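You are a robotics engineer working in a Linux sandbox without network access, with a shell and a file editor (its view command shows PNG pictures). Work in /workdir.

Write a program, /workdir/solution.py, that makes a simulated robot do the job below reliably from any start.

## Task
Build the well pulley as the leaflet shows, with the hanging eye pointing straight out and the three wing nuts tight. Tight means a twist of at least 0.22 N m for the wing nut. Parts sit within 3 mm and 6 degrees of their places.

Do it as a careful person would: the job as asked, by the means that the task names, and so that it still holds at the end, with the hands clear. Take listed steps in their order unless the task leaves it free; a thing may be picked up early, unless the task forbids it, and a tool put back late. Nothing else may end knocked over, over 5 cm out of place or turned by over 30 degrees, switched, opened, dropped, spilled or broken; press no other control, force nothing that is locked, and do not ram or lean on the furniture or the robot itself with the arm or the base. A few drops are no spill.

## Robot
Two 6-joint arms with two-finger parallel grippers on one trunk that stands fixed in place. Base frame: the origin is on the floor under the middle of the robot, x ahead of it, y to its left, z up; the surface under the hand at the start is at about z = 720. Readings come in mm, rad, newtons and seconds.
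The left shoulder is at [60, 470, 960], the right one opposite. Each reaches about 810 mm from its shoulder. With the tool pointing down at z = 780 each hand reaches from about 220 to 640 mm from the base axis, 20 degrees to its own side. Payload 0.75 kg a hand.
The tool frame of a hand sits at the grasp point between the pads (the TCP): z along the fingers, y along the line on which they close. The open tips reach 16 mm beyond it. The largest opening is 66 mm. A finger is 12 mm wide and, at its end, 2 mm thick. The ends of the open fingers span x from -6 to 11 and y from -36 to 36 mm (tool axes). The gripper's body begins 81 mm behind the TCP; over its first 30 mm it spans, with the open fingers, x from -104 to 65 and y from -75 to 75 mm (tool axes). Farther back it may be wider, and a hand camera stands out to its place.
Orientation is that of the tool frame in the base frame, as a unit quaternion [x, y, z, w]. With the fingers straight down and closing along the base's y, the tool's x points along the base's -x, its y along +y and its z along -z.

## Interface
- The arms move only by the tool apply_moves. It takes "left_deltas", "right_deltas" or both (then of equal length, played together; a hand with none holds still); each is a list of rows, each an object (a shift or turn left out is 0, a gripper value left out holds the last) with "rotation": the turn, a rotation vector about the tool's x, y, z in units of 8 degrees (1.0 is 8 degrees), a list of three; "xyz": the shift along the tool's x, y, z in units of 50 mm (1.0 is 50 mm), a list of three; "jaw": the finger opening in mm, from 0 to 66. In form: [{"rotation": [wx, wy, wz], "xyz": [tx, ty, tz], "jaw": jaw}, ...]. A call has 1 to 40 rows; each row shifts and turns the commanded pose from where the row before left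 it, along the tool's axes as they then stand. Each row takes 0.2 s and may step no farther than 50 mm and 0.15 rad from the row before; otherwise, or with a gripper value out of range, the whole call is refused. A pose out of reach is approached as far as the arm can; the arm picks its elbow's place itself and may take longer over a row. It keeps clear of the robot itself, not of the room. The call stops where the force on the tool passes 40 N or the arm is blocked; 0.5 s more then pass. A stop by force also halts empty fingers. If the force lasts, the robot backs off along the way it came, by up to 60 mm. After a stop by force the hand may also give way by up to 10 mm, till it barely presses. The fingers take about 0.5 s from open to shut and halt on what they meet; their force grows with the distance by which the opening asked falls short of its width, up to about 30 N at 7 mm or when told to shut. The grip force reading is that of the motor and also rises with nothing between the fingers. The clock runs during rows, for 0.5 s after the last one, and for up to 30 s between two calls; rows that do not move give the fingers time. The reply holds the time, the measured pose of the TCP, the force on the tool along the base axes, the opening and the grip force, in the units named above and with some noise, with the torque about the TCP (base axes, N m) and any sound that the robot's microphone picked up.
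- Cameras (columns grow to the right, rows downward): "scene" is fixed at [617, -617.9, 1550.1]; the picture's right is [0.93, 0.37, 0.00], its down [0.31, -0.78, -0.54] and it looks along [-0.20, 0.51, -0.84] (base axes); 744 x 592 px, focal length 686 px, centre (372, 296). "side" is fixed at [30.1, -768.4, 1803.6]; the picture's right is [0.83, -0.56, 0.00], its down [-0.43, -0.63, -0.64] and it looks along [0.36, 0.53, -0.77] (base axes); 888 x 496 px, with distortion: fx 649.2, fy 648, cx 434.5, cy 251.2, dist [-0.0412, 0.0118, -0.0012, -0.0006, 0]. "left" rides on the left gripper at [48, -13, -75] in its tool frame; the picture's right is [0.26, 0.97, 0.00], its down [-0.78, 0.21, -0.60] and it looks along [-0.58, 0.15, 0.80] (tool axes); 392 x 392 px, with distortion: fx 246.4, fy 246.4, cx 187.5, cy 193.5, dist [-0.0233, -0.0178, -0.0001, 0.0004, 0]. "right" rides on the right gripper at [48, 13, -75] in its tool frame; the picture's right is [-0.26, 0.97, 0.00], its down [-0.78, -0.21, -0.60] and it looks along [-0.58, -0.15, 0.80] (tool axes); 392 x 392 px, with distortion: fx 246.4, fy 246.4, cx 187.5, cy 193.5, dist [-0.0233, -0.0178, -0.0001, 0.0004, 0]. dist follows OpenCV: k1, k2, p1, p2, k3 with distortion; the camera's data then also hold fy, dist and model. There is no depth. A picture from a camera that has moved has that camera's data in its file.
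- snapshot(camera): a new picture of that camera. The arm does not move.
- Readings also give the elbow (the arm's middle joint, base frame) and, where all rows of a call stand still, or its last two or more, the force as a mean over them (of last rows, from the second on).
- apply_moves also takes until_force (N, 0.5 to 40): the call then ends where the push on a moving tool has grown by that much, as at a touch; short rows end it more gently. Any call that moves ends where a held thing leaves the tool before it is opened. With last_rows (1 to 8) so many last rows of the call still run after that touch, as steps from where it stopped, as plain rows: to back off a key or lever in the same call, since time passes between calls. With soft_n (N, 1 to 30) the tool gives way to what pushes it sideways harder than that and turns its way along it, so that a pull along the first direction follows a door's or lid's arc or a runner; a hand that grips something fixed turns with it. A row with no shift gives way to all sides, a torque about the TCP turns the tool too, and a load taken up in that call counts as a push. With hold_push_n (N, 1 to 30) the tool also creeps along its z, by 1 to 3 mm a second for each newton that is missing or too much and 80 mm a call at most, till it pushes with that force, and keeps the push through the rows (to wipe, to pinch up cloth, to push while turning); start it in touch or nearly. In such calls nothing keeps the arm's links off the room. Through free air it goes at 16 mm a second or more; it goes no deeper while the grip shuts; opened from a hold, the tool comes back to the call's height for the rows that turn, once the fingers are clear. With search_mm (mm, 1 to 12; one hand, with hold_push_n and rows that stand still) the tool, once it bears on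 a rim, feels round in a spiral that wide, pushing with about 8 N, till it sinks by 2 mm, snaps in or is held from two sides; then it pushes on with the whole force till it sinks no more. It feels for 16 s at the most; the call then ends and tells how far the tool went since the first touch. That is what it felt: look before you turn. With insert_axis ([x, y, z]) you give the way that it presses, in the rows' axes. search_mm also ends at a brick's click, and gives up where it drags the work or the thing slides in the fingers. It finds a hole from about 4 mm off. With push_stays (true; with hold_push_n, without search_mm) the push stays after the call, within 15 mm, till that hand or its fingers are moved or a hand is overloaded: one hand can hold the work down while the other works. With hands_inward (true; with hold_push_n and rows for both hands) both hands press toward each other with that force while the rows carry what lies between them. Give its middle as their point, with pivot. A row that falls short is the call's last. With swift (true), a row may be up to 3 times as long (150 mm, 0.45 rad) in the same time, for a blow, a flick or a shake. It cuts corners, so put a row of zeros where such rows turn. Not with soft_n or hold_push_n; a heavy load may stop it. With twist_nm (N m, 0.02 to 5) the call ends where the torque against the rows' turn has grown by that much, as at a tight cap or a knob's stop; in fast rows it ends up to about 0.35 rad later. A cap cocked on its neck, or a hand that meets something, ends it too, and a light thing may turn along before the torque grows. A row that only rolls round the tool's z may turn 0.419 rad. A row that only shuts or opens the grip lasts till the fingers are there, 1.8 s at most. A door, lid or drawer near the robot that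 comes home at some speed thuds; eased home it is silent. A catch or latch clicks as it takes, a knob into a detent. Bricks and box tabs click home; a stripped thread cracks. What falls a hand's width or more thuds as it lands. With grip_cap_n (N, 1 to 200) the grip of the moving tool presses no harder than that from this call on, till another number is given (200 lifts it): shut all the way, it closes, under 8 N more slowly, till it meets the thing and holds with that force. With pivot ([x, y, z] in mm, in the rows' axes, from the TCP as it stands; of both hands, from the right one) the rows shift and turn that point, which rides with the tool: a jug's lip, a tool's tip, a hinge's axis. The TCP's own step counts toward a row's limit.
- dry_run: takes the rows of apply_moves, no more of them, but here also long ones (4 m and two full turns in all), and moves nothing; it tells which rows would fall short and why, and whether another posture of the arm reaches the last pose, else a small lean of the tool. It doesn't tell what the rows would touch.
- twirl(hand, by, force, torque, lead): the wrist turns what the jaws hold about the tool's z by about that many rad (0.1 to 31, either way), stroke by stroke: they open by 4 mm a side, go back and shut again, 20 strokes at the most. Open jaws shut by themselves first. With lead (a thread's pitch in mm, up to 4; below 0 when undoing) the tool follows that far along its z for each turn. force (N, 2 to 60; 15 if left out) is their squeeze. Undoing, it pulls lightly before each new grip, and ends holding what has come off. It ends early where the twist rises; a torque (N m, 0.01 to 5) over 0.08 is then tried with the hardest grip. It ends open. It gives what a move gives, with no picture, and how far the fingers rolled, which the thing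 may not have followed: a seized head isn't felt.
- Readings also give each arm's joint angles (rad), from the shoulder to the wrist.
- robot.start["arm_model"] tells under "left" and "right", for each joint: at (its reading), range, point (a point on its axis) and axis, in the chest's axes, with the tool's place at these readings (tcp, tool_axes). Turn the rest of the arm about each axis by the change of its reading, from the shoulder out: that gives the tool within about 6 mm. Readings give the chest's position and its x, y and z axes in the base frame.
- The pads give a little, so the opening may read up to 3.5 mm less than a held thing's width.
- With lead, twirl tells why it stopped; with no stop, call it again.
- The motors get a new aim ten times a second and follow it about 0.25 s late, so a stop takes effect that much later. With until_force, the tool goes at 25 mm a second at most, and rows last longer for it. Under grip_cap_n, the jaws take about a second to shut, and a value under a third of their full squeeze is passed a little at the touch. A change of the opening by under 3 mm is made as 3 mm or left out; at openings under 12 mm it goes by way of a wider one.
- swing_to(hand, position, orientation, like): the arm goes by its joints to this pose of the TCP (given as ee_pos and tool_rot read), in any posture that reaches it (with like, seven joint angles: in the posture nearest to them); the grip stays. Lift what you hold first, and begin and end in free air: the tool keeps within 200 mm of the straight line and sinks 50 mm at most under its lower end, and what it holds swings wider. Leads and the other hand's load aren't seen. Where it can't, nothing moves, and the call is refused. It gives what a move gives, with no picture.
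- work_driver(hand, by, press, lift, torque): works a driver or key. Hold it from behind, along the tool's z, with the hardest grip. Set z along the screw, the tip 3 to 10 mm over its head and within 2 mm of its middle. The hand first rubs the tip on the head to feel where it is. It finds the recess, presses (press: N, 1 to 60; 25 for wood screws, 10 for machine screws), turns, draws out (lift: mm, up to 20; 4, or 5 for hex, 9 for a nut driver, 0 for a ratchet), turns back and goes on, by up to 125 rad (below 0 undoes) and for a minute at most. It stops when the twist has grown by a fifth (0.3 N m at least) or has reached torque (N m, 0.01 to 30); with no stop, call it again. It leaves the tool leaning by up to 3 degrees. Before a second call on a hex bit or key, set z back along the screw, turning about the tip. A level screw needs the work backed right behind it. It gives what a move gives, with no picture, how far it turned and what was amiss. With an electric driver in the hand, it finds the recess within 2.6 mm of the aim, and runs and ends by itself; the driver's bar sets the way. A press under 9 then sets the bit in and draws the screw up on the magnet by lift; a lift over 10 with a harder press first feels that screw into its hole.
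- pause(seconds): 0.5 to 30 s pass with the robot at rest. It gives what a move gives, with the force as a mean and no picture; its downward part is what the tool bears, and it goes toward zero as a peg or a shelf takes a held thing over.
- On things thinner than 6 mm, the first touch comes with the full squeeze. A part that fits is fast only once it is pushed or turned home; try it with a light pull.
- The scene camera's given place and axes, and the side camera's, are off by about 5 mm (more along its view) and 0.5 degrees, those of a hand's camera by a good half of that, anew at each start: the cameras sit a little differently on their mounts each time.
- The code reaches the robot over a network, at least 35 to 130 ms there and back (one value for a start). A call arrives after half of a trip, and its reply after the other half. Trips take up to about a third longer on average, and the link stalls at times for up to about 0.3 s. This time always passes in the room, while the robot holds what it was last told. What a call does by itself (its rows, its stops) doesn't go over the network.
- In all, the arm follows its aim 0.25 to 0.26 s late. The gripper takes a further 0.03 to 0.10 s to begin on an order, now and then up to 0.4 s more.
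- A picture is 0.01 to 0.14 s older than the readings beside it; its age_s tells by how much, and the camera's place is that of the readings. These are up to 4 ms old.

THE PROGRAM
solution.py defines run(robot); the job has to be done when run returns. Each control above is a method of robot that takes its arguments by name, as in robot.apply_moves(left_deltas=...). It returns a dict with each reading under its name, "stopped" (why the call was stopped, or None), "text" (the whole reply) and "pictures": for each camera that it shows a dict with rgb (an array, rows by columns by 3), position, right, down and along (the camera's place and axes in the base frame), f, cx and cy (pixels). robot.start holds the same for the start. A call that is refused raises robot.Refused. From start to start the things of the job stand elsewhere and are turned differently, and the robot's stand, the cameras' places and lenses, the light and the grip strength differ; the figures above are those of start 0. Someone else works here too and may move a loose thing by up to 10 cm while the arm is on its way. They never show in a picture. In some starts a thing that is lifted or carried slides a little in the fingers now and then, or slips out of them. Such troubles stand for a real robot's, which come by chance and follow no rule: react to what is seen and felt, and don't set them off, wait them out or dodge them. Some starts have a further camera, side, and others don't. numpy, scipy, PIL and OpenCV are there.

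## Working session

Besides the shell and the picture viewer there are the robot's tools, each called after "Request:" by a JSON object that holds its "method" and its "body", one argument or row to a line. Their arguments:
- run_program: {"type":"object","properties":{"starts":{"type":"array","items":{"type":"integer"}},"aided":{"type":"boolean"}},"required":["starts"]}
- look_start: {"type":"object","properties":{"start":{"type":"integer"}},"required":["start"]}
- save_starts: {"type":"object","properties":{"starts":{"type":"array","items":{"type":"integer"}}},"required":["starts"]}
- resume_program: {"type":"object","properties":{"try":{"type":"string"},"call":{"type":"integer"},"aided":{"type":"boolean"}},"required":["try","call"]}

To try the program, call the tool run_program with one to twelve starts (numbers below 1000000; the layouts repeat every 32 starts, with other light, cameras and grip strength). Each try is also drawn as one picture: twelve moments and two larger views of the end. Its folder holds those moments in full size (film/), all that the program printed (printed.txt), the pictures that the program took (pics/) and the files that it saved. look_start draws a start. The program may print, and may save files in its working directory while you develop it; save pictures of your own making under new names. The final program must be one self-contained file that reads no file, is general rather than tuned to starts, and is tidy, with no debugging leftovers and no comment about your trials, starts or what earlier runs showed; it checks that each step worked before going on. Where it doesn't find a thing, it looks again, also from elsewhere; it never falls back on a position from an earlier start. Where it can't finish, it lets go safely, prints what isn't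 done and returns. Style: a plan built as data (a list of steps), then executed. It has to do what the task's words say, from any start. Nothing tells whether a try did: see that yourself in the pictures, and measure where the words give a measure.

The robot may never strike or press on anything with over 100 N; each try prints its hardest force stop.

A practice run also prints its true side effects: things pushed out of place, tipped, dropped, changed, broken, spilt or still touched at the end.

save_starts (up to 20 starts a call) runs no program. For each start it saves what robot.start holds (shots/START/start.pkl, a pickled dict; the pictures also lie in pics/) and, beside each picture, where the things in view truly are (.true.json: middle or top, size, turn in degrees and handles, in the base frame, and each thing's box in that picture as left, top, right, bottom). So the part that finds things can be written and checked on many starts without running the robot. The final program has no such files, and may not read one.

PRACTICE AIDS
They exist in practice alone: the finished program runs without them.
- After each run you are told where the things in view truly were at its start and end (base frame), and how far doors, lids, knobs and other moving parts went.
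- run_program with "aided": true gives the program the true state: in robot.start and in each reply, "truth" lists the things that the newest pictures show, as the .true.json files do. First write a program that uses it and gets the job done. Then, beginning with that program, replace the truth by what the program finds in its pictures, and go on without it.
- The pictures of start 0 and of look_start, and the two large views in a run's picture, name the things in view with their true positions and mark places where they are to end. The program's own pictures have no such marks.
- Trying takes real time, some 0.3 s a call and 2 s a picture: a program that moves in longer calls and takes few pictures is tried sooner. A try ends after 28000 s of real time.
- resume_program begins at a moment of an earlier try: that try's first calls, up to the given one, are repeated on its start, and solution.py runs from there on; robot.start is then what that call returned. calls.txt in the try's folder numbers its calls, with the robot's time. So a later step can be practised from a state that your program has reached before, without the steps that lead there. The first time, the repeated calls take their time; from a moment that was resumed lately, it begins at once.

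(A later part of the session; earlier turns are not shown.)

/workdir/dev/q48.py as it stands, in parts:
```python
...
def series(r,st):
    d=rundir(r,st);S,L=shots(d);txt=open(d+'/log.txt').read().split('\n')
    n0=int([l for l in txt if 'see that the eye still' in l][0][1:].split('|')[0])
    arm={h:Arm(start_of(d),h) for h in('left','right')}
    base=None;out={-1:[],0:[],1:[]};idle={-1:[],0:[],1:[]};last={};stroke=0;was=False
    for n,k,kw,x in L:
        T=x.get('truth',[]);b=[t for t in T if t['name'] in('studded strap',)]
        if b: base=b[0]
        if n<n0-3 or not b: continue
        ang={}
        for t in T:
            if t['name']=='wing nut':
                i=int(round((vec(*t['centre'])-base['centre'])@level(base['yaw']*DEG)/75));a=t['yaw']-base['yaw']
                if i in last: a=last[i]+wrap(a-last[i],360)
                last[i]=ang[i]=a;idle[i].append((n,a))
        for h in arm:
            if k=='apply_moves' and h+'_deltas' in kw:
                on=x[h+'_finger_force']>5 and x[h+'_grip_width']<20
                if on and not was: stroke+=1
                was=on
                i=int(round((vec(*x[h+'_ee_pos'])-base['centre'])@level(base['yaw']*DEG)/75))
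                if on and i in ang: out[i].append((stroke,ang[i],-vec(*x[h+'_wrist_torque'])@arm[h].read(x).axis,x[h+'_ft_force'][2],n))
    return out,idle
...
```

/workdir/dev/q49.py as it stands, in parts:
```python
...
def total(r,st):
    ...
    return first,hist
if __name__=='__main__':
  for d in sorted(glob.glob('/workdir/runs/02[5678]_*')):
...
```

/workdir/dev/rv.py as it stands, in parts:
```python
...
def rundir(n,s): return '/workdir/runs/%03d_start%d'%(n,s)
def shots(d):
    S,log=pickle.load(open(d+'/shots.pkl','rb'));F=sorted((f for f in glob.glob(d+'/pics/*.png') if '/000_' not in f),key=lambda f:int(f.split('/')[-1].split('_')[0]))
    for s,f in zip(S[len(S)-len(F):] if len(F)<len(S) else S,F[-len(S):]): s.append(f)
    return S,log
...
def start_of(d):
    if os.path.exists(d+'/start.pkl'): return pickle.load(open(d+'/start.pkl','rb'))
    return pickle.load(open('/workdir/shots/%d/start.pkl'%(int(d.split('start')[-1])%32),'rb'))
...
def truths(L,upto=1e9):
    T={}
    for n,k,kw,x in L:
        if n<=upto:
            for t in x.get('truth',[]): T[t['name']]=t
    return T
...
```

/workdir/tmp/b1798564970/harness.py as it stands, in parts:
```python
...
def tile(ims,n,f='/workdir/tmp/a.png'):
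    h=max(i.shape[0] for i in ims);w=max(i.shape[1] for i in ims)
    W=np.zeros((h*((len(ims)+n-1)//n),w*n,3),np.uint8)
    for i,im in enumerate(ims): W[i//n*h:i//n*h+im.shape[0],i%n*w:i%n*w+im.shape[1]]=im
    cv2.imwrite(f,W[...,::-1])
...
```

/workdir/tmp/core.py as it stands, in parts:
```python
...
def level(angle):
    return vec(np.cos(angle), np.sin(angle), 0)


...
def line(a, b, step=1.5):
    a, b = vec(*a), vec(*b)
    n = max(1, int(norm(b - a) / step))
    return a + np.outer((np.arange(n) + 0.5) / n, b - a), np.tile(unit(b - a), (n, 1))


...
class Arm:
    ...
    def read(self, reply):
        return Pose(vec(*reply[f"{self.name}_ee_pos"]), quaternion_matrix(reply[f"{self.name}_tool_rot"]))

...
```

```bash
cd /workdir; sed -n 140,300p src/p7_scout.py; sed -n 215,303p src/p1_geometry.py; cat dev/rv.py
```

```text
            if on_top and thing.kind in LARGE:
                search.taken.append((thing.shape, self.where(thing)))
            elif thing.kind not in GROUNDS and not isinstance(thing.holder, Hand):
                search.cover(thing.shape, self.where(thing))
        return search

    def find_grounds(self, views):
        """Finds the boards, which calibrate the arms, and then the leaflet and the mat."""
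        def accept(thing, sighting, least, doubt):
            if sighting.merit < least:
                raise Trouble(f"the {thing.kind} is not to be seen")
            self.tracker.put(thing, sighting.pose, vec(doubt, doubt, 0.1, 0.001, 0.001, doubt / 180))

        def fit(thing, hand, least, rough=False):
            self.tracker.update([view for view in views if view.name == hand.name], [thing], rough)
            if thing.support < least:
                raise Trouble(f"the pictures do not agree on where the {thing.kind} is")

        search = Search(views, *WORK_AREA, 4, 60)
        for board, hand, span in ((self.parts_board, self.right, (-500, -50)), (self.wheel_board, self.left, (50, 500))):
            accept(board, search.find_ground(board.kind, *span), 0.3, 20)
            fit(board, hand, 0.6, rough=True)
        self.tracker.update(views, [])
        accept(self.leaflet, find_leaflet(views), 0.7, 0)
        search = Search(views, *WORK_AREA, 4, 60)
        search.cover(self.leaflet.shape, self.leaflet.pose)
        accept(self.mat, search.find_ground("mat", -200, 200), 0.3, 8)
        for hand in (self.right, self.left):
            fit(self.mat, hand, 0.5)
        self.tracker.update(views, [])
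        accept(self.leaflet, find_leaflet(views), 0.7, 0)

    def adopt(self, thing, pose, views, freedom=1):
        """Starts to track a thing that has been sighted. A small one that seems about to stand on the ground does so."""
        spread, view = vec(1, 1, 1, *[1.2 / thing.shape.radius] * 3), min(views, key=lambda view: norm(view.pose.p - pose.p))
        if thing.shape.radius < 30 and min(pose.tilt, np.pi - pose.tilt * (thing.kind != "nut")) < 22 * DEG:
            top = pose.out(Z * thing.shape.corners[:, 2].max() * (pose.axis[2] > 0))
            pose, spread[3:5] = pose.turned(swing(pose.axis, Z * np.sign(pose.axis[2])), top), 0.015
            corners = pose.out(thing.shape.corners)
            foot = corners[corners[:, 2] < corners[:, 2].min() + 1]
            rise = min(self.room(thing).height(foot) - foot[:, 2], key=abs)
            if abs(rise) < 8:
                pose, spread[2] = pose.shifted((top - view.pose.p) * rise / (top - view.pose.p)[2]), 0.3
        if thing is self.base:
            pose = pose @ flat(Z * 0, np.pi * (pose.yaw > 0))
            if self.on_mat(pose):
                pose, spread[2:5] = flat((*pose.p[:2], TABLE + 5), pose.yaw), (0.1, 0.001, 0.001)
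        self.tracker.put(thing, pose, spread * freedom, seen_by=view)

    def on_mat(self, pose):
        ends = self.mat.pose.into(pose.out(np.outer((-PITCH, PITCH), X)))
        return bool(np.all(np.abs(ends[:, :2]) < (132, 75)) and pose.tilt < 3 * DEG and pose.p[2] < TABLE + 8.5)

    def find_parts(self, things, views, low, high, levels=LOW_LEVELS):
        """Searches pictures for those of some things that are missing."""
        search = self.search(views, low, high, 1.5)
        for kind in dict.fromkeys(thing.kind for thing in things):
            missing = [thing for thing in things if thing.kind == kind and thing.pose is None]
            for sighting in search.sightings(kind, 2 * len(missing) + 3, levels) if missing else []:
                if missing and sighting.merit > PLAIN and not overlaps(kind, sighting.pose, search.taken):
                    self.adopt(missing.pop(), sighting.pose, views)
                    search.cover(SHAPES[kind], sighting.pose)
                    self.places.append(sighting.pose.p)

    def survey(self):
        """Finds the mat, the boards, the leaflet and the parts about them."""
        for number in range(3):
            views = self.raster(number)
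            saved = self.tracker.state()
            try:
                self.find_grounds(views)
                break
            except Trouble:
                self.tracker.restore(saved)
                if number == 2:
                    raise
        for home, kinds in HOMES.items():
            centre, things = self.all(home)[0].pose.p, [thing for thing in self.tracker.things if thing.kind in kinds]
            near = views + (self.look_over(centre) if home == "parts board" else [])
            self.tracker.update(views, [])
            self.find_parts(things, near, centre - (165, 165, 0), centre + (165, 165, 0))
            for thing in things:
                thing.lost_at = centre
        for thing in self.tracker.things:
            # A part that is still missing is looked for again when its turn comes.
            with suppress(Trouble):
                if thing.pose is None:
                    self.locate(thing)

    def lose(self, thing):
        thing.lost_at = self.where(thing).out(thing.shape.centre)
        thing.pose = thing.holder = None

    def inspect(self, thing):
        """Looks closely where a loose thing is thought to be, and takes its pose anew. False if it isn't there."""
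        expected, centre, radius = thing.pose, thing.pose.out(thing.shape.centre), thing.shape.radius
        lowest = thing.pose.out(thing.shape.corners)[:, 2].min() - TABLE
        on_top = any(other.shape.distance(self.where(other).into(centre[None]))[0] < min(radius, 25)
                     for other in self.others(thing) if other.kind in LARGE)
        views, dim = [], thing.dark and self.mat.shape.distance(self.mat.pose.into(vec(*centre[:2], TABLE)[None]))[0] < 5
        for count in (2, 1):
            views += self.look_at([centre] * (len(views) + count), 130 + radius, thing)[len(views):]
            if not views:
                break
            search = self.search(views, centre - 23, centre + 23, 0.75 if radius < 30 else 1.5, thing, on_top)
            found = search.sightings(thing.kind, 4, [max(lowest + change, 0) for change in (-4, 1)], leaning=True)
            found = [sighting for sighting in found[:2] + [search.refine(thing.kind, expected)] if sighting.merit > 0.7 * PLAIN]
            # Black on the mat shows so faintly that it has to be taken to rest there.
            resting = search.sightings(thing.kind, 5, [5], freedom=FLAT) if dim else []
            before, fits = self.tracker.state(), []
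            for sighting, freedom, margin in ([(each, 1, 0.1 if each.merit > PLAIN else 0.3) for each in found]
                                              + [(each, FLAT, 0.17) for each in resting]):
                self.adopt(thing, sighting.pose, views, freedom)
                self.tracker.update(views, [thing])
                if thing.support > thing.least_support + margin:
                    fits.append((thing.support + sighting.merit, self.tracker.state()))
                self.tracker.restore(before)
            if fits:
                self.tracker.restore(max(fits, key=lambda fit: fit[0])[1])
                self.places.append(thing.pose.p)
                return True
        self.lose(thing)
        return False

    def candidates(self, thing, views, area, last):
        """Sightings of a missing thing: the plain ones as they are found, and then the best of the faint ones."""
        def promise(sighting):
            place = sighting.pose.out(thing.shape.centre)
            remote = norm(place - last) > 220 and all(ground.shape.distance(ground.pose.into(place[None]))[0] > 80
                                                      for ground in (self.mat, self.parts_board, self.wheel_board))
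            return sighting.merit - 0.4 * PLAIN * sum(norm(place - other) < 12 for other in self.refuted) - remote

        faint = []
        for levels, on_top in ((LOW_LEVELS, False), (HIGH_LEVELS, True), (LOW_LEVELS, True)):
            found = sorted(self.search(views, *area, 1.5, thing, on_top).sightings(thing.kind, 9, levels), key=promise)
            for _ in range(2):
                if found and promise(found[-1]) > PLAIN:
                    yield found.pop()
            faint += found
        for _ in range(3):
            faint.sort(key=promise)
            if faint and promise(faint[-1]) > 0.3 * PLAIN:
                yield faint.pop()

    def locate(self, thing):
        """Makes sure where a loose thing is: where it was last seen, near there or anywhere on the table."""
        if thing.pose is not None and self.inspect(thing):
            return
        last = thing.lost_at
        for number in range(3):
            views = self.raster(number) if number else self.look_over(last)
            for sighting in self.candidates(thing, views, WORK_AREA if number else (last - 165, last + 165), last):
                self.adopt(thing, sighting.pose, views)
                if self.inspect(thing):
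                    return
                self.refuted.append(sighting.pose.out(thing.shape.centre))
        thing.lost_at = last
        raise Trouble(f"the {thing.kind} is nowhere to be seen")
    def hides(self, points, eye, grow=-0.15):
        """Which points the shape hides from an eye."""
        hidden = np.zeros(len(points), bool)
        way = eye - points
        along = np.clip(((self.centre - points) * way).sum(1) / (way * way).sum(1), 0, 1)
        near = norm(points + way * along[:, None] - self.centre, axis=1) < self.radius + max(grow, 0)
        if near.any():
            heights = points[near] @ self.planes[:, :3].T + self.planes[:, 3] - grow
            slopes = way[near] @ self.planes[:, :3].T
            meets = -heights / np.where(slopes == 0, 1e-9, slopes)
            enters = np.maximum.reduceat(np.where(slopes < 0, meets, 0), self.first_plane, axis=1)
            leaves = np.minimum.reduceat(np.where(slopes >= 0, meets, 1), self.first_plane, axis=1)
            hidden[near] = (np.maximum(enters, 0) < np.minimum(leaves, 1)).any(1)
        return hidden

    def outline(self, eye):
        """The edges that an eye sees: points, tangents, outward directions (zero on creases) and lengths."""
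        sight = eye - self.points
        a, b = (sight * self.face_a).sum(1) > 0, (sight * self.face_b).sum(1) > 0
        i = np.flatnonzero(np.where(self.rim, a, (a != b) | (a & self.crease)))
        outward = (self.face_a[i] + self.face_b[i]) * ((a != b) & ~self.rim)[i, None]
        parts = [(self.points[i], self.tangents[i], outward, self.lengths[i])]
        for (points, tangents), radius in self.wires:
            side = unit(cross(tangents, eye - points))
            lengths = np.full(len(points), norm(points[1] - points[0]))
            parts += [(points + s * radius * side, tangents, s * side, lengths) for s in (-1, 1)]
        parts = [np.concatenate(column) for column in zip(*parts)]
        seen = ~self.hides(parts[0], eye, -0.4 if self.wires else -0.15)
        return [column[seen] for column in parts]


# ------------------------------------------------------------------------------------------------------- the kit

PITCH = 75.0          # from stud to stud
STUD_TOP = 55.0       # heights over the foot of the studded strap
PLATE = 4.0
EYE_REACH = 43.3      # from the axis of the eye's tube to the middle of its ring
WING = [(6.0, 2.0), (11.0, 2.0), (19.7, 10.9), (19.9, 17.2), (17.5, 19.9), (12.3, 19.9), (6.3, 9.0)]


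def tube(radius, length, bore):
    return Shape([lathe([(radius, 0), (radius, length)])], [((0, 0, length), bore, 1), ((0, 0, 0), bore, -1)])


def ring_of_rods(centre, radius, thickness, count):
    corners = [vec(*centre) + radius * level(a) for a in np.linspace(0, 2 * np.pi, count + 1)]
    return [rod(a, b, thickness, 6) for a, b in zip(corners, corners[1:])]


def wheel_shape():
    ends = np.linspace(0, 2 * np.pi, 17)
    rim = [np.array([r * level(a) + Z * z for r in (45.9, 56) for a in pair for z in (4, 22)])
           for pair in zip(ends, ends[1:])]
    spokes = [(level(a) * 16 + Z * 13, level(a) * 44 + Z * 13) for a in (np.arange(4) + 0.5) * np.pi / 2]
    holes = [((0, 0, 13 + facing * half), r, facing) for facing in (1, -1) for r, half in ((8.2, 13), (45, 9.1))]
    return Shape([lathe([(15, 0), (15, 26)])], holes, [(line(a, b, 3), 3.3) for a, b in spokes],
                 rim + [rod(a, b, 3.1, 6) for a, b in spokes], [lathe([(56, 4), (56, 22.2)], sides=48)], step=3)


def peg(x, y, radius, top):
    return lathe([(radius, 9), (radius, top)], (x, y), 10)


SHAPES = {
    "mat": Shape([box((270, 160, 5), (0, 0, 2.5))], step=6, creases=False),
    "parts board": Shape([box((180, 210, 9), (0, 0, 4.5))], step=5, fillers=[
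        *(peg(x, -72, 3, 15) for x in (-58, 0, 58)), peg(-58, -5, 3.2, 25), peg(-58, 65, 3.2, 25), peg(0, 65, 3.2, 25),
        *(solid for x in (0, 58) for solid in (box((9, 36, 8), (x, -5, 13)), peg(x, -5, 3.2, 20.5)))]),
    "wheel board": Shape([box((220, 210, 9), (0, 0, 4.5))], step=5, fillers=[
        peg(45, 0, 5, 19), *(box((56, 8, 8), (-70, y, 13)) for y in (-50, 50))]),
    "leaflet": Shape([np.array([(x, y, z) for x in (-211, 211) for y, z in ((0, 0), (155, 268), (197, 0))])], step=8),
    "stand": Shape([box((200, 1300, 120), (95, 0, 60))], step=10),
    "clutter": Shape([np.array([(x, y, z) for x in (-300, 300) for y, z in ((0, 0), (60, 150), (300, 150), (300, 0))])],
                     step=10),
    "studded strap": Shape([box((180, 44, PLATE), (0, 0, PLATE / 2))] + [
        lathe([(4, PLATE), (4, STUD_TOP - 1.3), (3.1, STUD_TOP)], (x, 0), 16) for x in (-PITCH, 0, PITCH)], step=2),
    "drilled strap": Shape([box((180, 44, PLATE), (0, 0, PLATE / 2))], [
        ((x, 0, z), 5, facing) for x in (-PITCH, 0, PITCH) for z, facing in ((PLATE, 1), (0, -1))], step=2),
    "washer": tube(14, 4, 4.6),
    "bush": tube(7.9, 27, 4.6),
    "sleeve": tube(8, 35, 4.8),
    "wheel": wheel_shape(),
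    "eye": Shape([lathe([(10.4, 0), (10.4, 35)])], [((0, 0, 35), 4.8, 1), ((0, 0, 0), 4.8, -1)],
                 [(circle((EYE_REACH, 0, 17.5), 18, 2.5), 3.8), (line((11, 0, 17.5), (21, 0, 17.5), 2), 4.8)],
                 ring_of_rods((EYE_REACH, 0, 17.5), 18, 3.3, 12) + [rod((9, 0, 17.5), (24, 0, 17.5), 4.5)]),
    "nut": Shape([lathe([(8, 0), (7, 9)])] + [
        np.array([(s * x, y, z) for x, z in WING for y in (-1.6, 1.6)]) for s in (-1, 1)],
        [((0, 0, 9), 4.1, 1), ((0, 0, 0), 4.1, -1)]),
}
import sys;sys.path[:0]=['/workdir/tmp','/workdir/dev']
from harness import *
import glob
def rundir(n,s): return '/workdir/runs/%03d_start%d'%(n,s)
def shots(d):
    S,log=pickle.load(open(d+'/shots.pkl','rb'));F=sorted((f for f in glob.glob(d+'/pics/*.png') if '/000_' not in f),key=lambda f:int(f.split('/')[-1].split('_')[0]))
    for s,f in zip(S[len(S)-len(F):] if len(F)<len(S) else S,F[-len(S):]): s.append(f)
    return S,log
def picture(d,S):
    v=S[0];v.rgb=cv2.imread(S[4])[...,::-1].copy();v.free=np.ones(v.rgb.shape[:2],np.uint8);return v
def crop(d,S,z=2,half=None,kind=None,pairs=True,pt=vec(2,0,20)):
    v=picture(d,S);c=S[2].out(pt)
    if kind: c=min((p.out(SHAPES[k].centre) for k,p in S[1] if k==kind),key=lambda p:norm(v.pixels(p)-190)+1000*(v.pose.into(p)[2]<0))
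    return overlay(v,[(SHAPES[k],p) for k,p in S[1]] if pairs else [],z,(c,half) if half else None)
def show(items,z=2,n=4,half=None,**k):
    "items: (run, start, [shot numbers as in the log]) ..."
    ims=[]
    for r,s,idx in items:
        d=rundir(r,s);S=shots(d)[0]
        ims+=[crop(d,S[i-1],z,half,**k) for i in idx]
    tile(ims,n)
def calls(r,s,a,b,h='right'):
    for n,k,kw,x in shots(rundir(r,s))[1]:
        if a<=n<=b and k=='apply_moves':
            m=[key for key in kw if 'deltas' in key][0];h=m.split('_')[0]
            print(n,h[0],len(kw[m]),x[h+'_ee_pos'],'F',x[h+'_ft_force'],'w',x[h+'_grip_width'],np.round(x[h+'_joint angles'],2)[[0,1,3,4,5,6]].tolist(),(x['stopped'] or '')[:50])
def aims(r,s,a,b,h='right'):
    "commanded joints against measured ones, call by call"
    st=pickle.load(open(glob.glob(f'/workdir/shots/{s%32}/start.pkl')[0],'rb'));arm=Arm(st,h);cmd=None
    for n,k,kw,x in shots(rundir(r,s))[1]:
        if cmd is None: cmd=arm.read(st)
        if k!='apply_moves' or h+'_deltas' not in kw: continue
        path=[]
        for row in kw[h+'_deltas']:
            cmd=cmd@Pose(vec(*row.get('xyz',(0,0,0)))*50,rot(vec(*row.get('rotation',(0,0,0)))*8*DEG));path.append(arm.inverse(cmd))
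        q=arm.inverse(arm.read(x))
        if a<=n<=b:
            i=int(x['stopped'].split('row ')[1].split()[0])-1 if x['stopped'] and 'row ' in x['stopped'] else -1
            print(n,len(path),'q',(q/DEG).round(1),'aim-q',((path[i]-q)/DEG).round(1),'F',x[h+'_ft_force'],'w',x[h+'_grip_width'],(x['stopped'] or '')[11:70])
        if x['stopped']: cmd=arm.read(x)
import json
class Fake:
    Refused=RuntimeError
    def __init__(s,start): s.start=start
def start_of(d):
    if os.path.exists(d+'/start.pkl'): return pickle.load(open(d+'/start.pkl','rb'))
    return pickle.load(open('/workdir/shots/%d/start.pkl'%(int(d.split('start')[-1])%32),'rb'))
def refeed(rig,s):
    "a view rebuilt from a logged shot"
    w=s[0];pic=dict(rgb=cv2.imread(s[4])[...,::-1].copy(),position=w.pose.p,right=w.pose.R[:,0],down=w.pose.R[:,1],along=w.pose.R[:,2],f=w.f[0],fy=w.f[1],cx=w.middle[0]+.5,cy=w.middle[1]+.5,dist=w.dist)
    for n,h in rig.hands.items(): rig._note_joints(h,w.joints[n])
    v=View(w.name,pic,w.joints,w.jaws);rig.tracker.mask_fingers(v);return v
def truths(L,upto=1e9):
    T={}
    for n,k,kw,x in L:
        if n<=upto:
            for t in x.get('truth',[]): T[t['name']]=t
    return T
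def rig_at(r,st,shot,cls=None):
    "a builder whose things lie as at a logged shot"
    d=rundir(r,st);S,L=shots(d);rig=(cls or Builder)(Fake(start_of(d)));used=[]
    for k,p in S[shot-1][1]:
        t=next(t for t in rig.tracker.things if t.kind==k and t not in used);used.append(t);t.pose=p
    return rig
def rig_full(r,st,shot,cls=None,seats=()):
    "a builder as at a logged shot: arm errors fitted to the logged camera poses, parts on seats held by the base"
    d=rundir(r,st);S,L=shots(d);rig=rig_at(r,st,shot,cls);T=rig.tracker
    for t in T.things:
        if t.pose is not None: T.put(t,t.pose,(.5,.5,.2,.003,.003,.005))
    for name in rig.hands:
        mine=[s[0] for s in S[:shot] if s[0].name==name][-14:]
        for it in range(3):
            cov=T.cov.copy()
            for w in mine:
                v=copy.copy(w);tw=T.aim(v);rows=twist_about_origin(-v.pose.p)@tw
                for i in range(6):
                    T.aim(v);miss=np.r_[w.pose.p-v.pose.p,rotvec(w.pose.R@v.pose.R.T)]
                    T._take_in(rows[i],miss[i],(1.5,.4*DEG)[i>2])
            if it<2: T.cov=cov
    for seat in seats:
        t=min((t for t in rig.all(seat.kind) if t.holder is None and t.pose is not None),key=lambda t:norm(t.pose.p-rig.stud(seat,seat.height)))
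        T.put(t,rig.base.pose.inv()@t.pose,SEATED/2,rig.base);rig.seated[seat]=t
    return rig,S,L
STACK=[LOW_WASHER,BUSH,WHEEL,HIGH_WASHER,SLEEVE,EYE,TOP_STRAP]
def scatter(series,w=260,h=260,title=''):
    "series: (x,y,colour)"
    im=np.full((h,w,3),255,np.uint8);xs=np.concatenate([s[0] for s in series]);ys=np.concatenate([s[1] for s in series])
    x0,x1=np.percentile(xs,(.5,99.5));y0,y1=np.percentile(ys,(.5,99.5))
    f=lambda x,y:(int(10+(x-x0)/(x1-x0+1e-9)*(w-20)),int(h-20-(y-y0)/(y1-y0+1e-9)*(h-40)))
    cv2.line(im,f(x0,0),f(x1,0),(200,200,200));cv2.line(im,f(0,y0),f(0,y1),(200,200,200))
    for X_,Y_,c in series:
        for x,y in zip(X_,Y_): cv2.circle(im,f(x,y),1,c,-1)
    cv2.putText(im,'%s y %.2f..%.2f'%(title,y0,y1),(3,12),0,.4,(0,0,0));cv2.putText(im,'x %.2f..%.2f'%(x0,x1),(3,h-4),0,.4,(0,0,0));cv2.rectangle(im,(0,0),(w-1,h-1),(0,0,0))
    return im
```

```bash
cd /workdir/dev; ls ../runs/028_start171/ ; python3 q49.py 2>&1 | tail -32
```

```text
calls.txt
film
film.png
log.txt
pics
printed.txt
shots.pkl
solution.py
25 106
25 121
25 124
25 96
26 101
26 103 | 1: y0  -15 z0 33 turn  -2208 abs  -63 z 25 | 0: y0   60 z0 33 turn  -2246 abs  -26 z 25 | -1: y0 -104 z0 33 turn  -2541 abs -125 z 25
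26 106 | 1: y0  135 z0 33 turn  -2198 abs   97 z 25 | 0: y0  150 z0 33 turn  -2232 abs   78 z 25 | -1: y0   60 z0 33 turn  -2331 abs -111 z 25
26 121 | 1: y0   46 z0 33 turn  -2208 abs   -2 z 25 | 0: y0 -135 z0 33 turn  -2207 abs  178 z 25
26 140 | 1: y0   30 z0 33 turn  -2184 abs    6 z 25 | 0: y0   45 z0 33 turn  -2210 abs   -5 z 25 | -1: y0   45 z0 33 turn  -2287 abs  -82 z 25
26 142 | 1: y0  135 z0 33 turn  -2180 abs  115 z 25 | 0: y0  -45 z0 33 turn  -2211 abs  -96 z 25 | -1: y0  121 z0 33 turn  -2178 abs  103 z 25
26 151 | 1: y0    0 z0 33 turn  -2193 abs  -33 z 25 | 0: y0 -107 z0 33 turn  -4018 abs -165 z 25 | -1: y0    0 z0 33 turn   -152 abs -152 z 32
26 96 | 1: y0  -61 z0 33 turn  -2177 abs  -78 z 25 | 0: y0 -136 z0 33 turn  -2230 abs  154 z 25 | -1: y0 -135 z0 33 turn  -2331 abs   54 z 25
27 133 | 1: y0  -31 z0 33 turn  -2208 abs  -79 z 25 | 0: y0   75 z0 33 turn  -2270 abs  -35 z 25
27 138 | 1: y0  135 z0 33 turn  -2209 abs   86 z 25 | 0: y0  135 z0 33 turn  -2292 abs    3 z 25
27 153 | 1: y0   30 z0 33 turn  -2229 abs  -39 z 27
27 174
28 168 | 1: y0  136 z0 33 turn  -2193 abs  103 z 22 | 0: y0   44 z0 33 turn  -2277 abs  -73 z 25 | -1: y0 -165 z0 33 turn  -2327 abs   28 z 28
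28 171 | 1: y0 -135 z0 33 turn  -2225 abs  160 z 25 | 0: y0   75 z0 33 turn  -2275 abs  -40 z 25 | -1: y0  151 z0 33 turn  -2332 abs  -21 z 25
28 173 | 1: y0 -150 z0 33 turn  -2221 abs  149 z 25 | 0: y0 -136 z0 33 turn  -2244 abs  140 z 26 | -1: y0   60 z0 33 turn  -2332 abs -112 z 27
28 175 | 1: y0  -29 z0 33 turn  -2225 abs  -94 z 25 | 0: y0   45 z0 33 turn  -2287 abs  -82 z 25 | -1: y0 -120 z0 33 turn  -2331 abs   69 z 25
28 176 | 1: y0  120 z0 33 turn  -2272 abs    8 z 25 | 0: y0  120 z0 33 turn  -2234 abs   46 z 25 | -1: y0  105 z0 33 turn  -2183 abs   82 z 25
28 178 | 1: y0  -59 z0 33 turn  -2217 abs -116 z 22 | 0: y0   15 z0 33 turn  -2273 abs  -98 z 25 | -1: y0   46 z0 33 turn  -2333 abs -127 z 28
28 179 | 1: y0  -45 z0 33 turn  -2229 abs -114 z 25 | 0: y0  -30 z0 33 turn  -2247 abs -117 z 25 | -1: y0 -120 z0 33 turn  -2166 abs -126 z 25
28 182 | 1: y0  136 z0 33 turn  -2234 abs   62 z 25 | 0: y0  135 z0 33 turn  -2270 abs   25 z 25 | -1: y0   63 z0 33 turn  -2314 abs  -91 z 25
```

```bash
cd /workdir/dev; cat > q50.py <<'E'
from rv import *
import q49
def series(r,st):
    d=rundir(r,st);S,L=shots(d);first,hist=q49.total(r,st)
    arm={h:Arm(start_of(d),h) for h in('left','right')}
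    H={i:{n:a for n,a,z in hist[i]} for i in hist}
    base=None;out={-1:[],0:[],1:[]};stroke=0;was={}
    for n,k,kw,x in L:
        b=[t for t in x.get('truth',[]) if t['name']=='studded strap']
        if b: base=b[0]
        if base is None or k!='apply_moves': continue
        for h in arm:
            if h+'_deltas' in kw:
                on=x[h+'_finger_force']>5 and x[h+'_grip_width']<20
                if on and not was.get(h): stroke+=1
                was[h]=on
                i=int(round((vec(*x[h+'_ee_pos'])-base['centre'])@level(base['yaw']*DEG)/75))
                if on and i in H and n in H[i] and H[i][n]<-1500: out[i].append((stroke,-H[i][n],-vec(*x[h+'_wrist_torque'])@arm[h].read(x).axis,x[h+'_ft_force'][2],n,base['yaw']))
    return out
if __name__=='__main__':
    ims=[];r=int(sys.argv[1])
    for st in map(int,sys.argv[2:]):
        out=series(r,st);im=np.full((260,720,3),255,np.uint8)
        f=lambda a,t:(int(10+(a-2080)*2.6),int(240-t*200))
        for t in np.arange(0,1.2,.1): cv2.line(im,(0,f(0,t)[1]),(720,f(0,t)[1]),(220,220,220) if abs(t*2-round(t*2))>.01 else (130,130,130))
        for a in range(2080,2360,20):
            cv2.line(im,(f(a,0)[0],0),(f(a,0)[0],260),(220,220,220));cv2.putText(im,'%d'%a,(f(a,0)[0]-15,255),0,.35,(0,0,0))
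        order=sorted(set(s for i in out for s,*_ in out[i]))
        for i,c in ((1,(255,0,0)),(0,(0,150,0)),(-1,(0,0,255))):
            A=np.array(out[i]).reshape(-1,6)
            for s in np.unique(A[:,0]):
                P=np.array([f(a,t) for _,a,t,*_ in A[A[:,0]==s]]);cv2.polylines(im,[P],False,c);cv2.putText(im,'%d'%(order.index(s)+1),tuple(map(int,P[-1]-(0,4))),0,.45,c)
        cv2.putText(im,'%d'%st,(3,12),0,.4,(0,0,0));cv2.rectangle(im,(0,0),(719,259),(0,0,0));ims.append(im)
    tile(ims,2)
E
python3 q50.py 28 168 171 173 175 176 178 179 182
```

```text
(no output)
```

View /workdir/tmp/a.png

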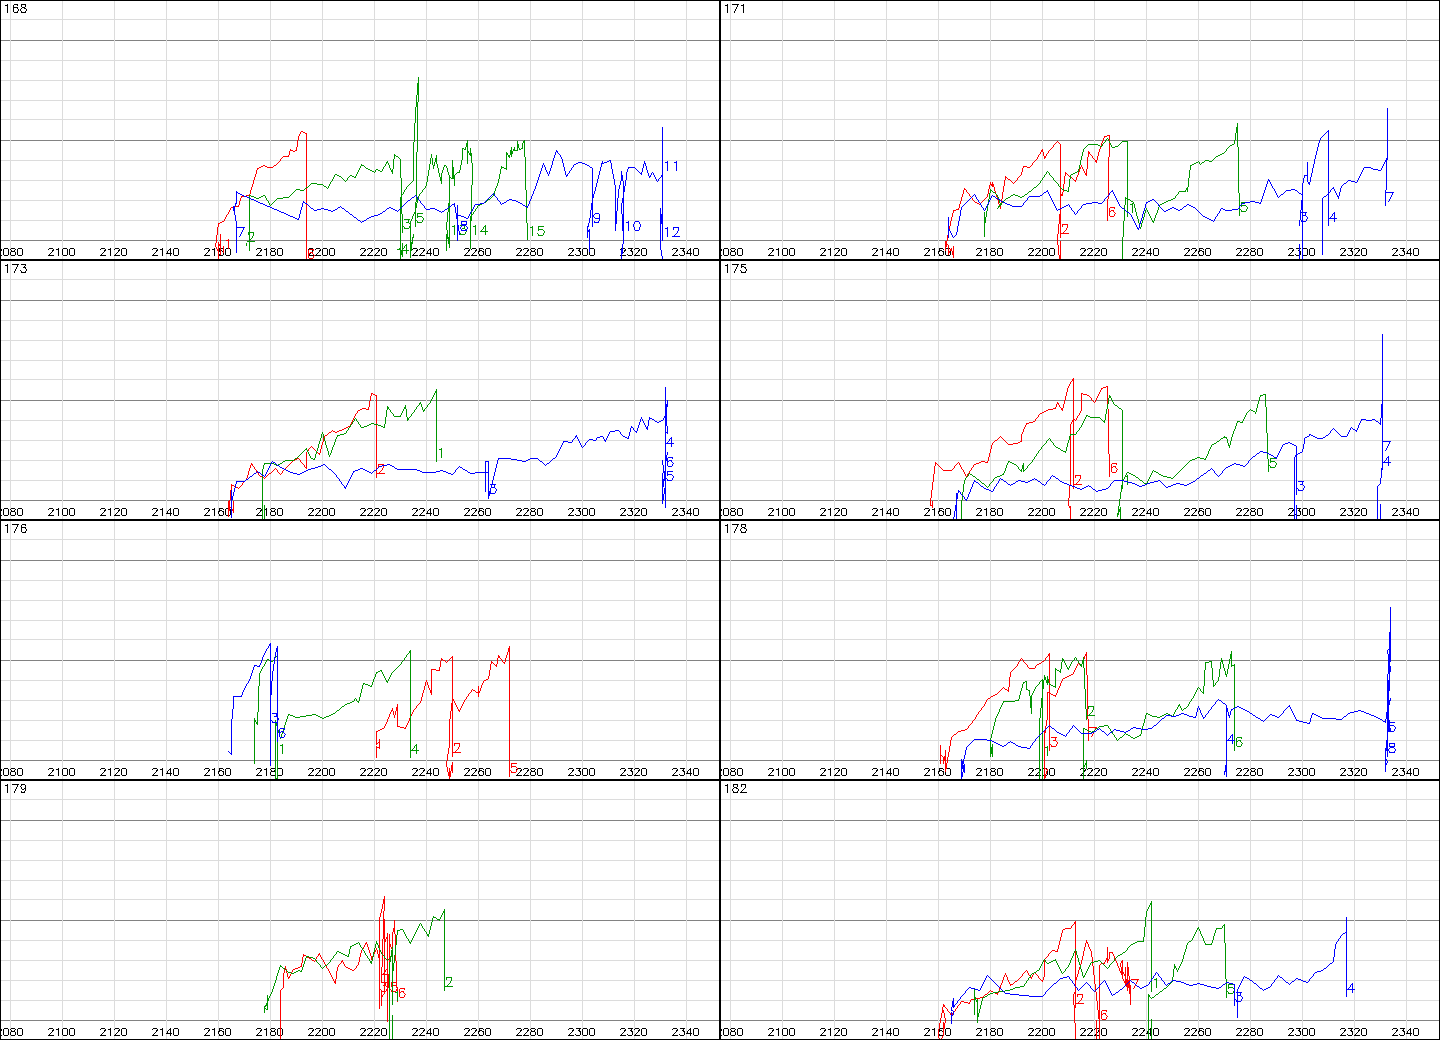

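```bash
cd /workdir/dev; python3 q46.py 2>&1 | awk '$3==1 || /base/' | cut -c1-170; python3 - <<'E'
from rv import *
S,L=shots(rundir(28,171))
for t in L[-3][3].get('truth',[]) or truths(L).values():
    if 'nut' in t['name']: print(t)
print(L[-3][3].keys())
E
```

```text
base [440. -50. 725.]
right 30 1 strain 0.4 [32. 48. 89. 47. 33. 89.] low 803 wtilt 16 [ 4  7 11 16 15 22 25 20 14 15 10 10] 36
right 40 1 strain 0.8 [29. 49. 94. 71. 34. 64.] low 777 wtilt 16 [16 27 27 29 33 35 37 35 28 28 26 18] 49
right 50 1 strain 1.4 [26. 51. 96. 89. 41. 45.] low 751 wtilt 16 [30 35 38 41 44 45 47 45 39 42 41 27] 50
right 60 1 strain 2.0 [ 23.  55.  97. 100.  51.  32.] low 725 wtilt 16 [40 45 49 46 47 47 47 46 48 46 47 40] 50
left 30 1 strain 0.5 [ -40.   60.   63.  -36.   44. -101.] low 803 wtilt 0 [-22 -12  -2  -1  -1   4  12   4  -1  -1  -2 -12] 34
left 40 1 strain 0.8 [-37.  60.  68. -55.  42. -83.] low 777 wtilt 0 [-7 -5  9 14 12 19 26 19 12 14  9 -5] 49
left 50 1 strain 1.2 [-34.  62.  72. -73.  44. -65.] low 751 wtilt 0 [ 9  9 23 27 25 31 37 31 25 27 23  9] 51
left 60 1 strain 1.9 [-32.  65.  73. -87.  50. -51.] low 725 wtilt 0 [22 18 38 43 41 44 51 44 41 43 38 18] 51
base [475. -30. 725.]
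right 30 1 strain 0.5 [ 34.  51.  82.  42.  33. 100.] low 803 wtilt 17 [ 0  5 10 13 11 19 22 15 12 13 11 12] 35
right 40 1 strain 0.8 [31. 52. 87. 68. 32. 73.] low 777 wtilt 17 [13 25 24 26 30 32 36 32 25 26 27 20] 49
right 50 1 strain 1.4 [28. 54. 91. 90. 37. 50.] low 751 wtilt 17 [27 33 36 40 42 43 47 42 39 40 39 27] 49
right 60 1 strain 2.1 [ 26.  57.  92. 104.  46.  35.] low 725 wtilt 17 [37 43 49 45 46 46 47 45 49 45 46 37] 49
left 30 1 strain 0.5 [-35.  66.  51. -34.  54. -97.] low 803 wtilt 8 [-10  -1   4   7   6  11  17  12   7   8   3  -8] 34
left 40 1 strain 0.8 [-32.  66.  56. -49.  52. -83.] low 777 wtilt 8 [ 7  7 19 21 19 25 30 25 21 21 18 12] 49
left 50 1 strain 1.2 [-29.  68.  58. -63.  54. -70.] low 751 wtilt 8 [21 20 31 34 34 38 44 38 33 35 31 24] 51
left 60 1 strain 1.8 [-27.  71.  59. -75.  59. -59.] low 725 wtilt 8 [32 30 45 46 46 47 50 48 45 46 46 33] 51
base [410. -90. 725.]
right 30 1 strain 1.0 [ 34.  39. 109.  66.  20.  82.] low 803 wtilt 20 [ 4  9 12 15 15 22 25 21 15 16 15 17] 40
right 40 1 strain 1.3 [ 31.  40. 114. 103.  26.  42.] low 777 wtilt 20 [17 29 24 29 34 35 39 35 28 28 28 23] 48
right 50 1 strain 1.7 [ 28.  44. 117. 120.  38.  22.] low 751 wtilt 20 [31 38 38 43 45 45 46 45 42 42 38 31] 48
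right 60 1 strain 2.3 [ 25.  49. 118. 127.  52.  12.] low 725 wtilt 20 [41 46 49 46 46 46 46 46 49 46 46 41] 48
left 30 1 strain 0.5 [-43.  69.  46. -33.  57. -98.] low 803 wtilt 0 [-22 -12  -2  -1  -1   4  12   4  -1  -1  -2 -12] 34
left 40 1 strain 0.8 [-40.  68.  51. -47.  54. -85.] low 777 wtilt 0 [-7 -5  9 14 12 19 26 19 12 14  9 -5] 49
left 50 1 strain 1.2 [-37.  70.  54. -61.  55. -73.] low 751 wtilt 0 [ 9  9 23 27 25 31 37 31 25 27 23  9] 51
left 60 1 strain 1.8 [-35.  73.  55. -74.  59. -62.] low 725 wtilt 0 [22 18 38 43 41 44 51 44 41 43 38 18] 51
base [430.  40. 725.]
right 30 1 strain 0.9 [ 46.  51.  82.  36.  25. 120.] low 803 wtilt 0 [-22 -12  -2  -1  -1   4  12   4  -1  -1  -2 -12] 34
right 40 1 strain 1.3 [44. 51. 89. 76. 20. 79.] low 777 wtilt 0 [-7 -5  9 14 12 19 26 19 12 14  9 -5] 49
right 50 1 strain 1.8 [ 42.  52.  94. 112.  27.  43.] low 751 wtilt 0 [ 9  9 23 27 25 31 37 31 25 27 23  9] 51
right 60 1 strain 2.3 [ 40.  56.  96. 128.  39.  25.] low 725 wtilt 0 [22 18 38 43 41 44 51 44 41 43 38 18] 51
left 30 1 strain 0.4 [-30.  55.  73. -39.  50. -80.] low 803 wtilt 13 [ 3  4 14 18 15 23 28 23 14 18 15  6] 34
left 40 1 strain 0.8 [-27.  57.  75. -53.  52. -67.] low 777 wtilt 13 [18 18 26 31 31 36 39 36 32 32 24 24] 49
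left 50 1 strain 1.2 [-24.  60.  76. -64.  57. -55.] low 751 wtilt 13 [32 27 37 42 42 46 49 46 44 42 39 34] 51
left 60 1 strain 1.8 [-22.  64.  75. -74.  64. -47.] low 725 wtilt 13 [43 42 45 46 46 46 49 48 46 45 46 47] 51
{'name': 'wing nut', 'centre': [365.0, -166.0, 778.0], 'size': [40.0, 16.0, 20.0], 'yaw': 52.0, 'tilt': 0, 'foot_top_z': [768.0, 788.0]}
{'name': 'wing nut', 'centre': [387.0, -96.0, 778.0], 'size': [40.0, 16.0, 20.0], 'yaw': -148.0, 'tilt': 0, 'foot_top_z': [768.0, 788.0]}
{'name': 'wing nut', 'centre': [409.0, -25.0, 778.0], 'size': [40.0, 16.0, 20.0], 'yaw': -129.0, 'tilt': 0, 'foot_top_z': [768.0, 788.0]}
dict_keys(['stopped', 'time', 'left_ee_pos', 'left_tool_rot', 'left_ft_force', 'left_wrist_torque', 'left_grip_width', 'left_finger_force', 'left_joint angles', 'left_elbow', 'right_ee_pos', 'right_tool_rot', 'right_ft_force', 'right_wrist_torque', 'right_grip_width', 'right_finger_force', 'right_joint angles', 'right_elbow', "right joints allow a turn about the tool's z of", 'chest position', 'chest axes', 'truth'])
```

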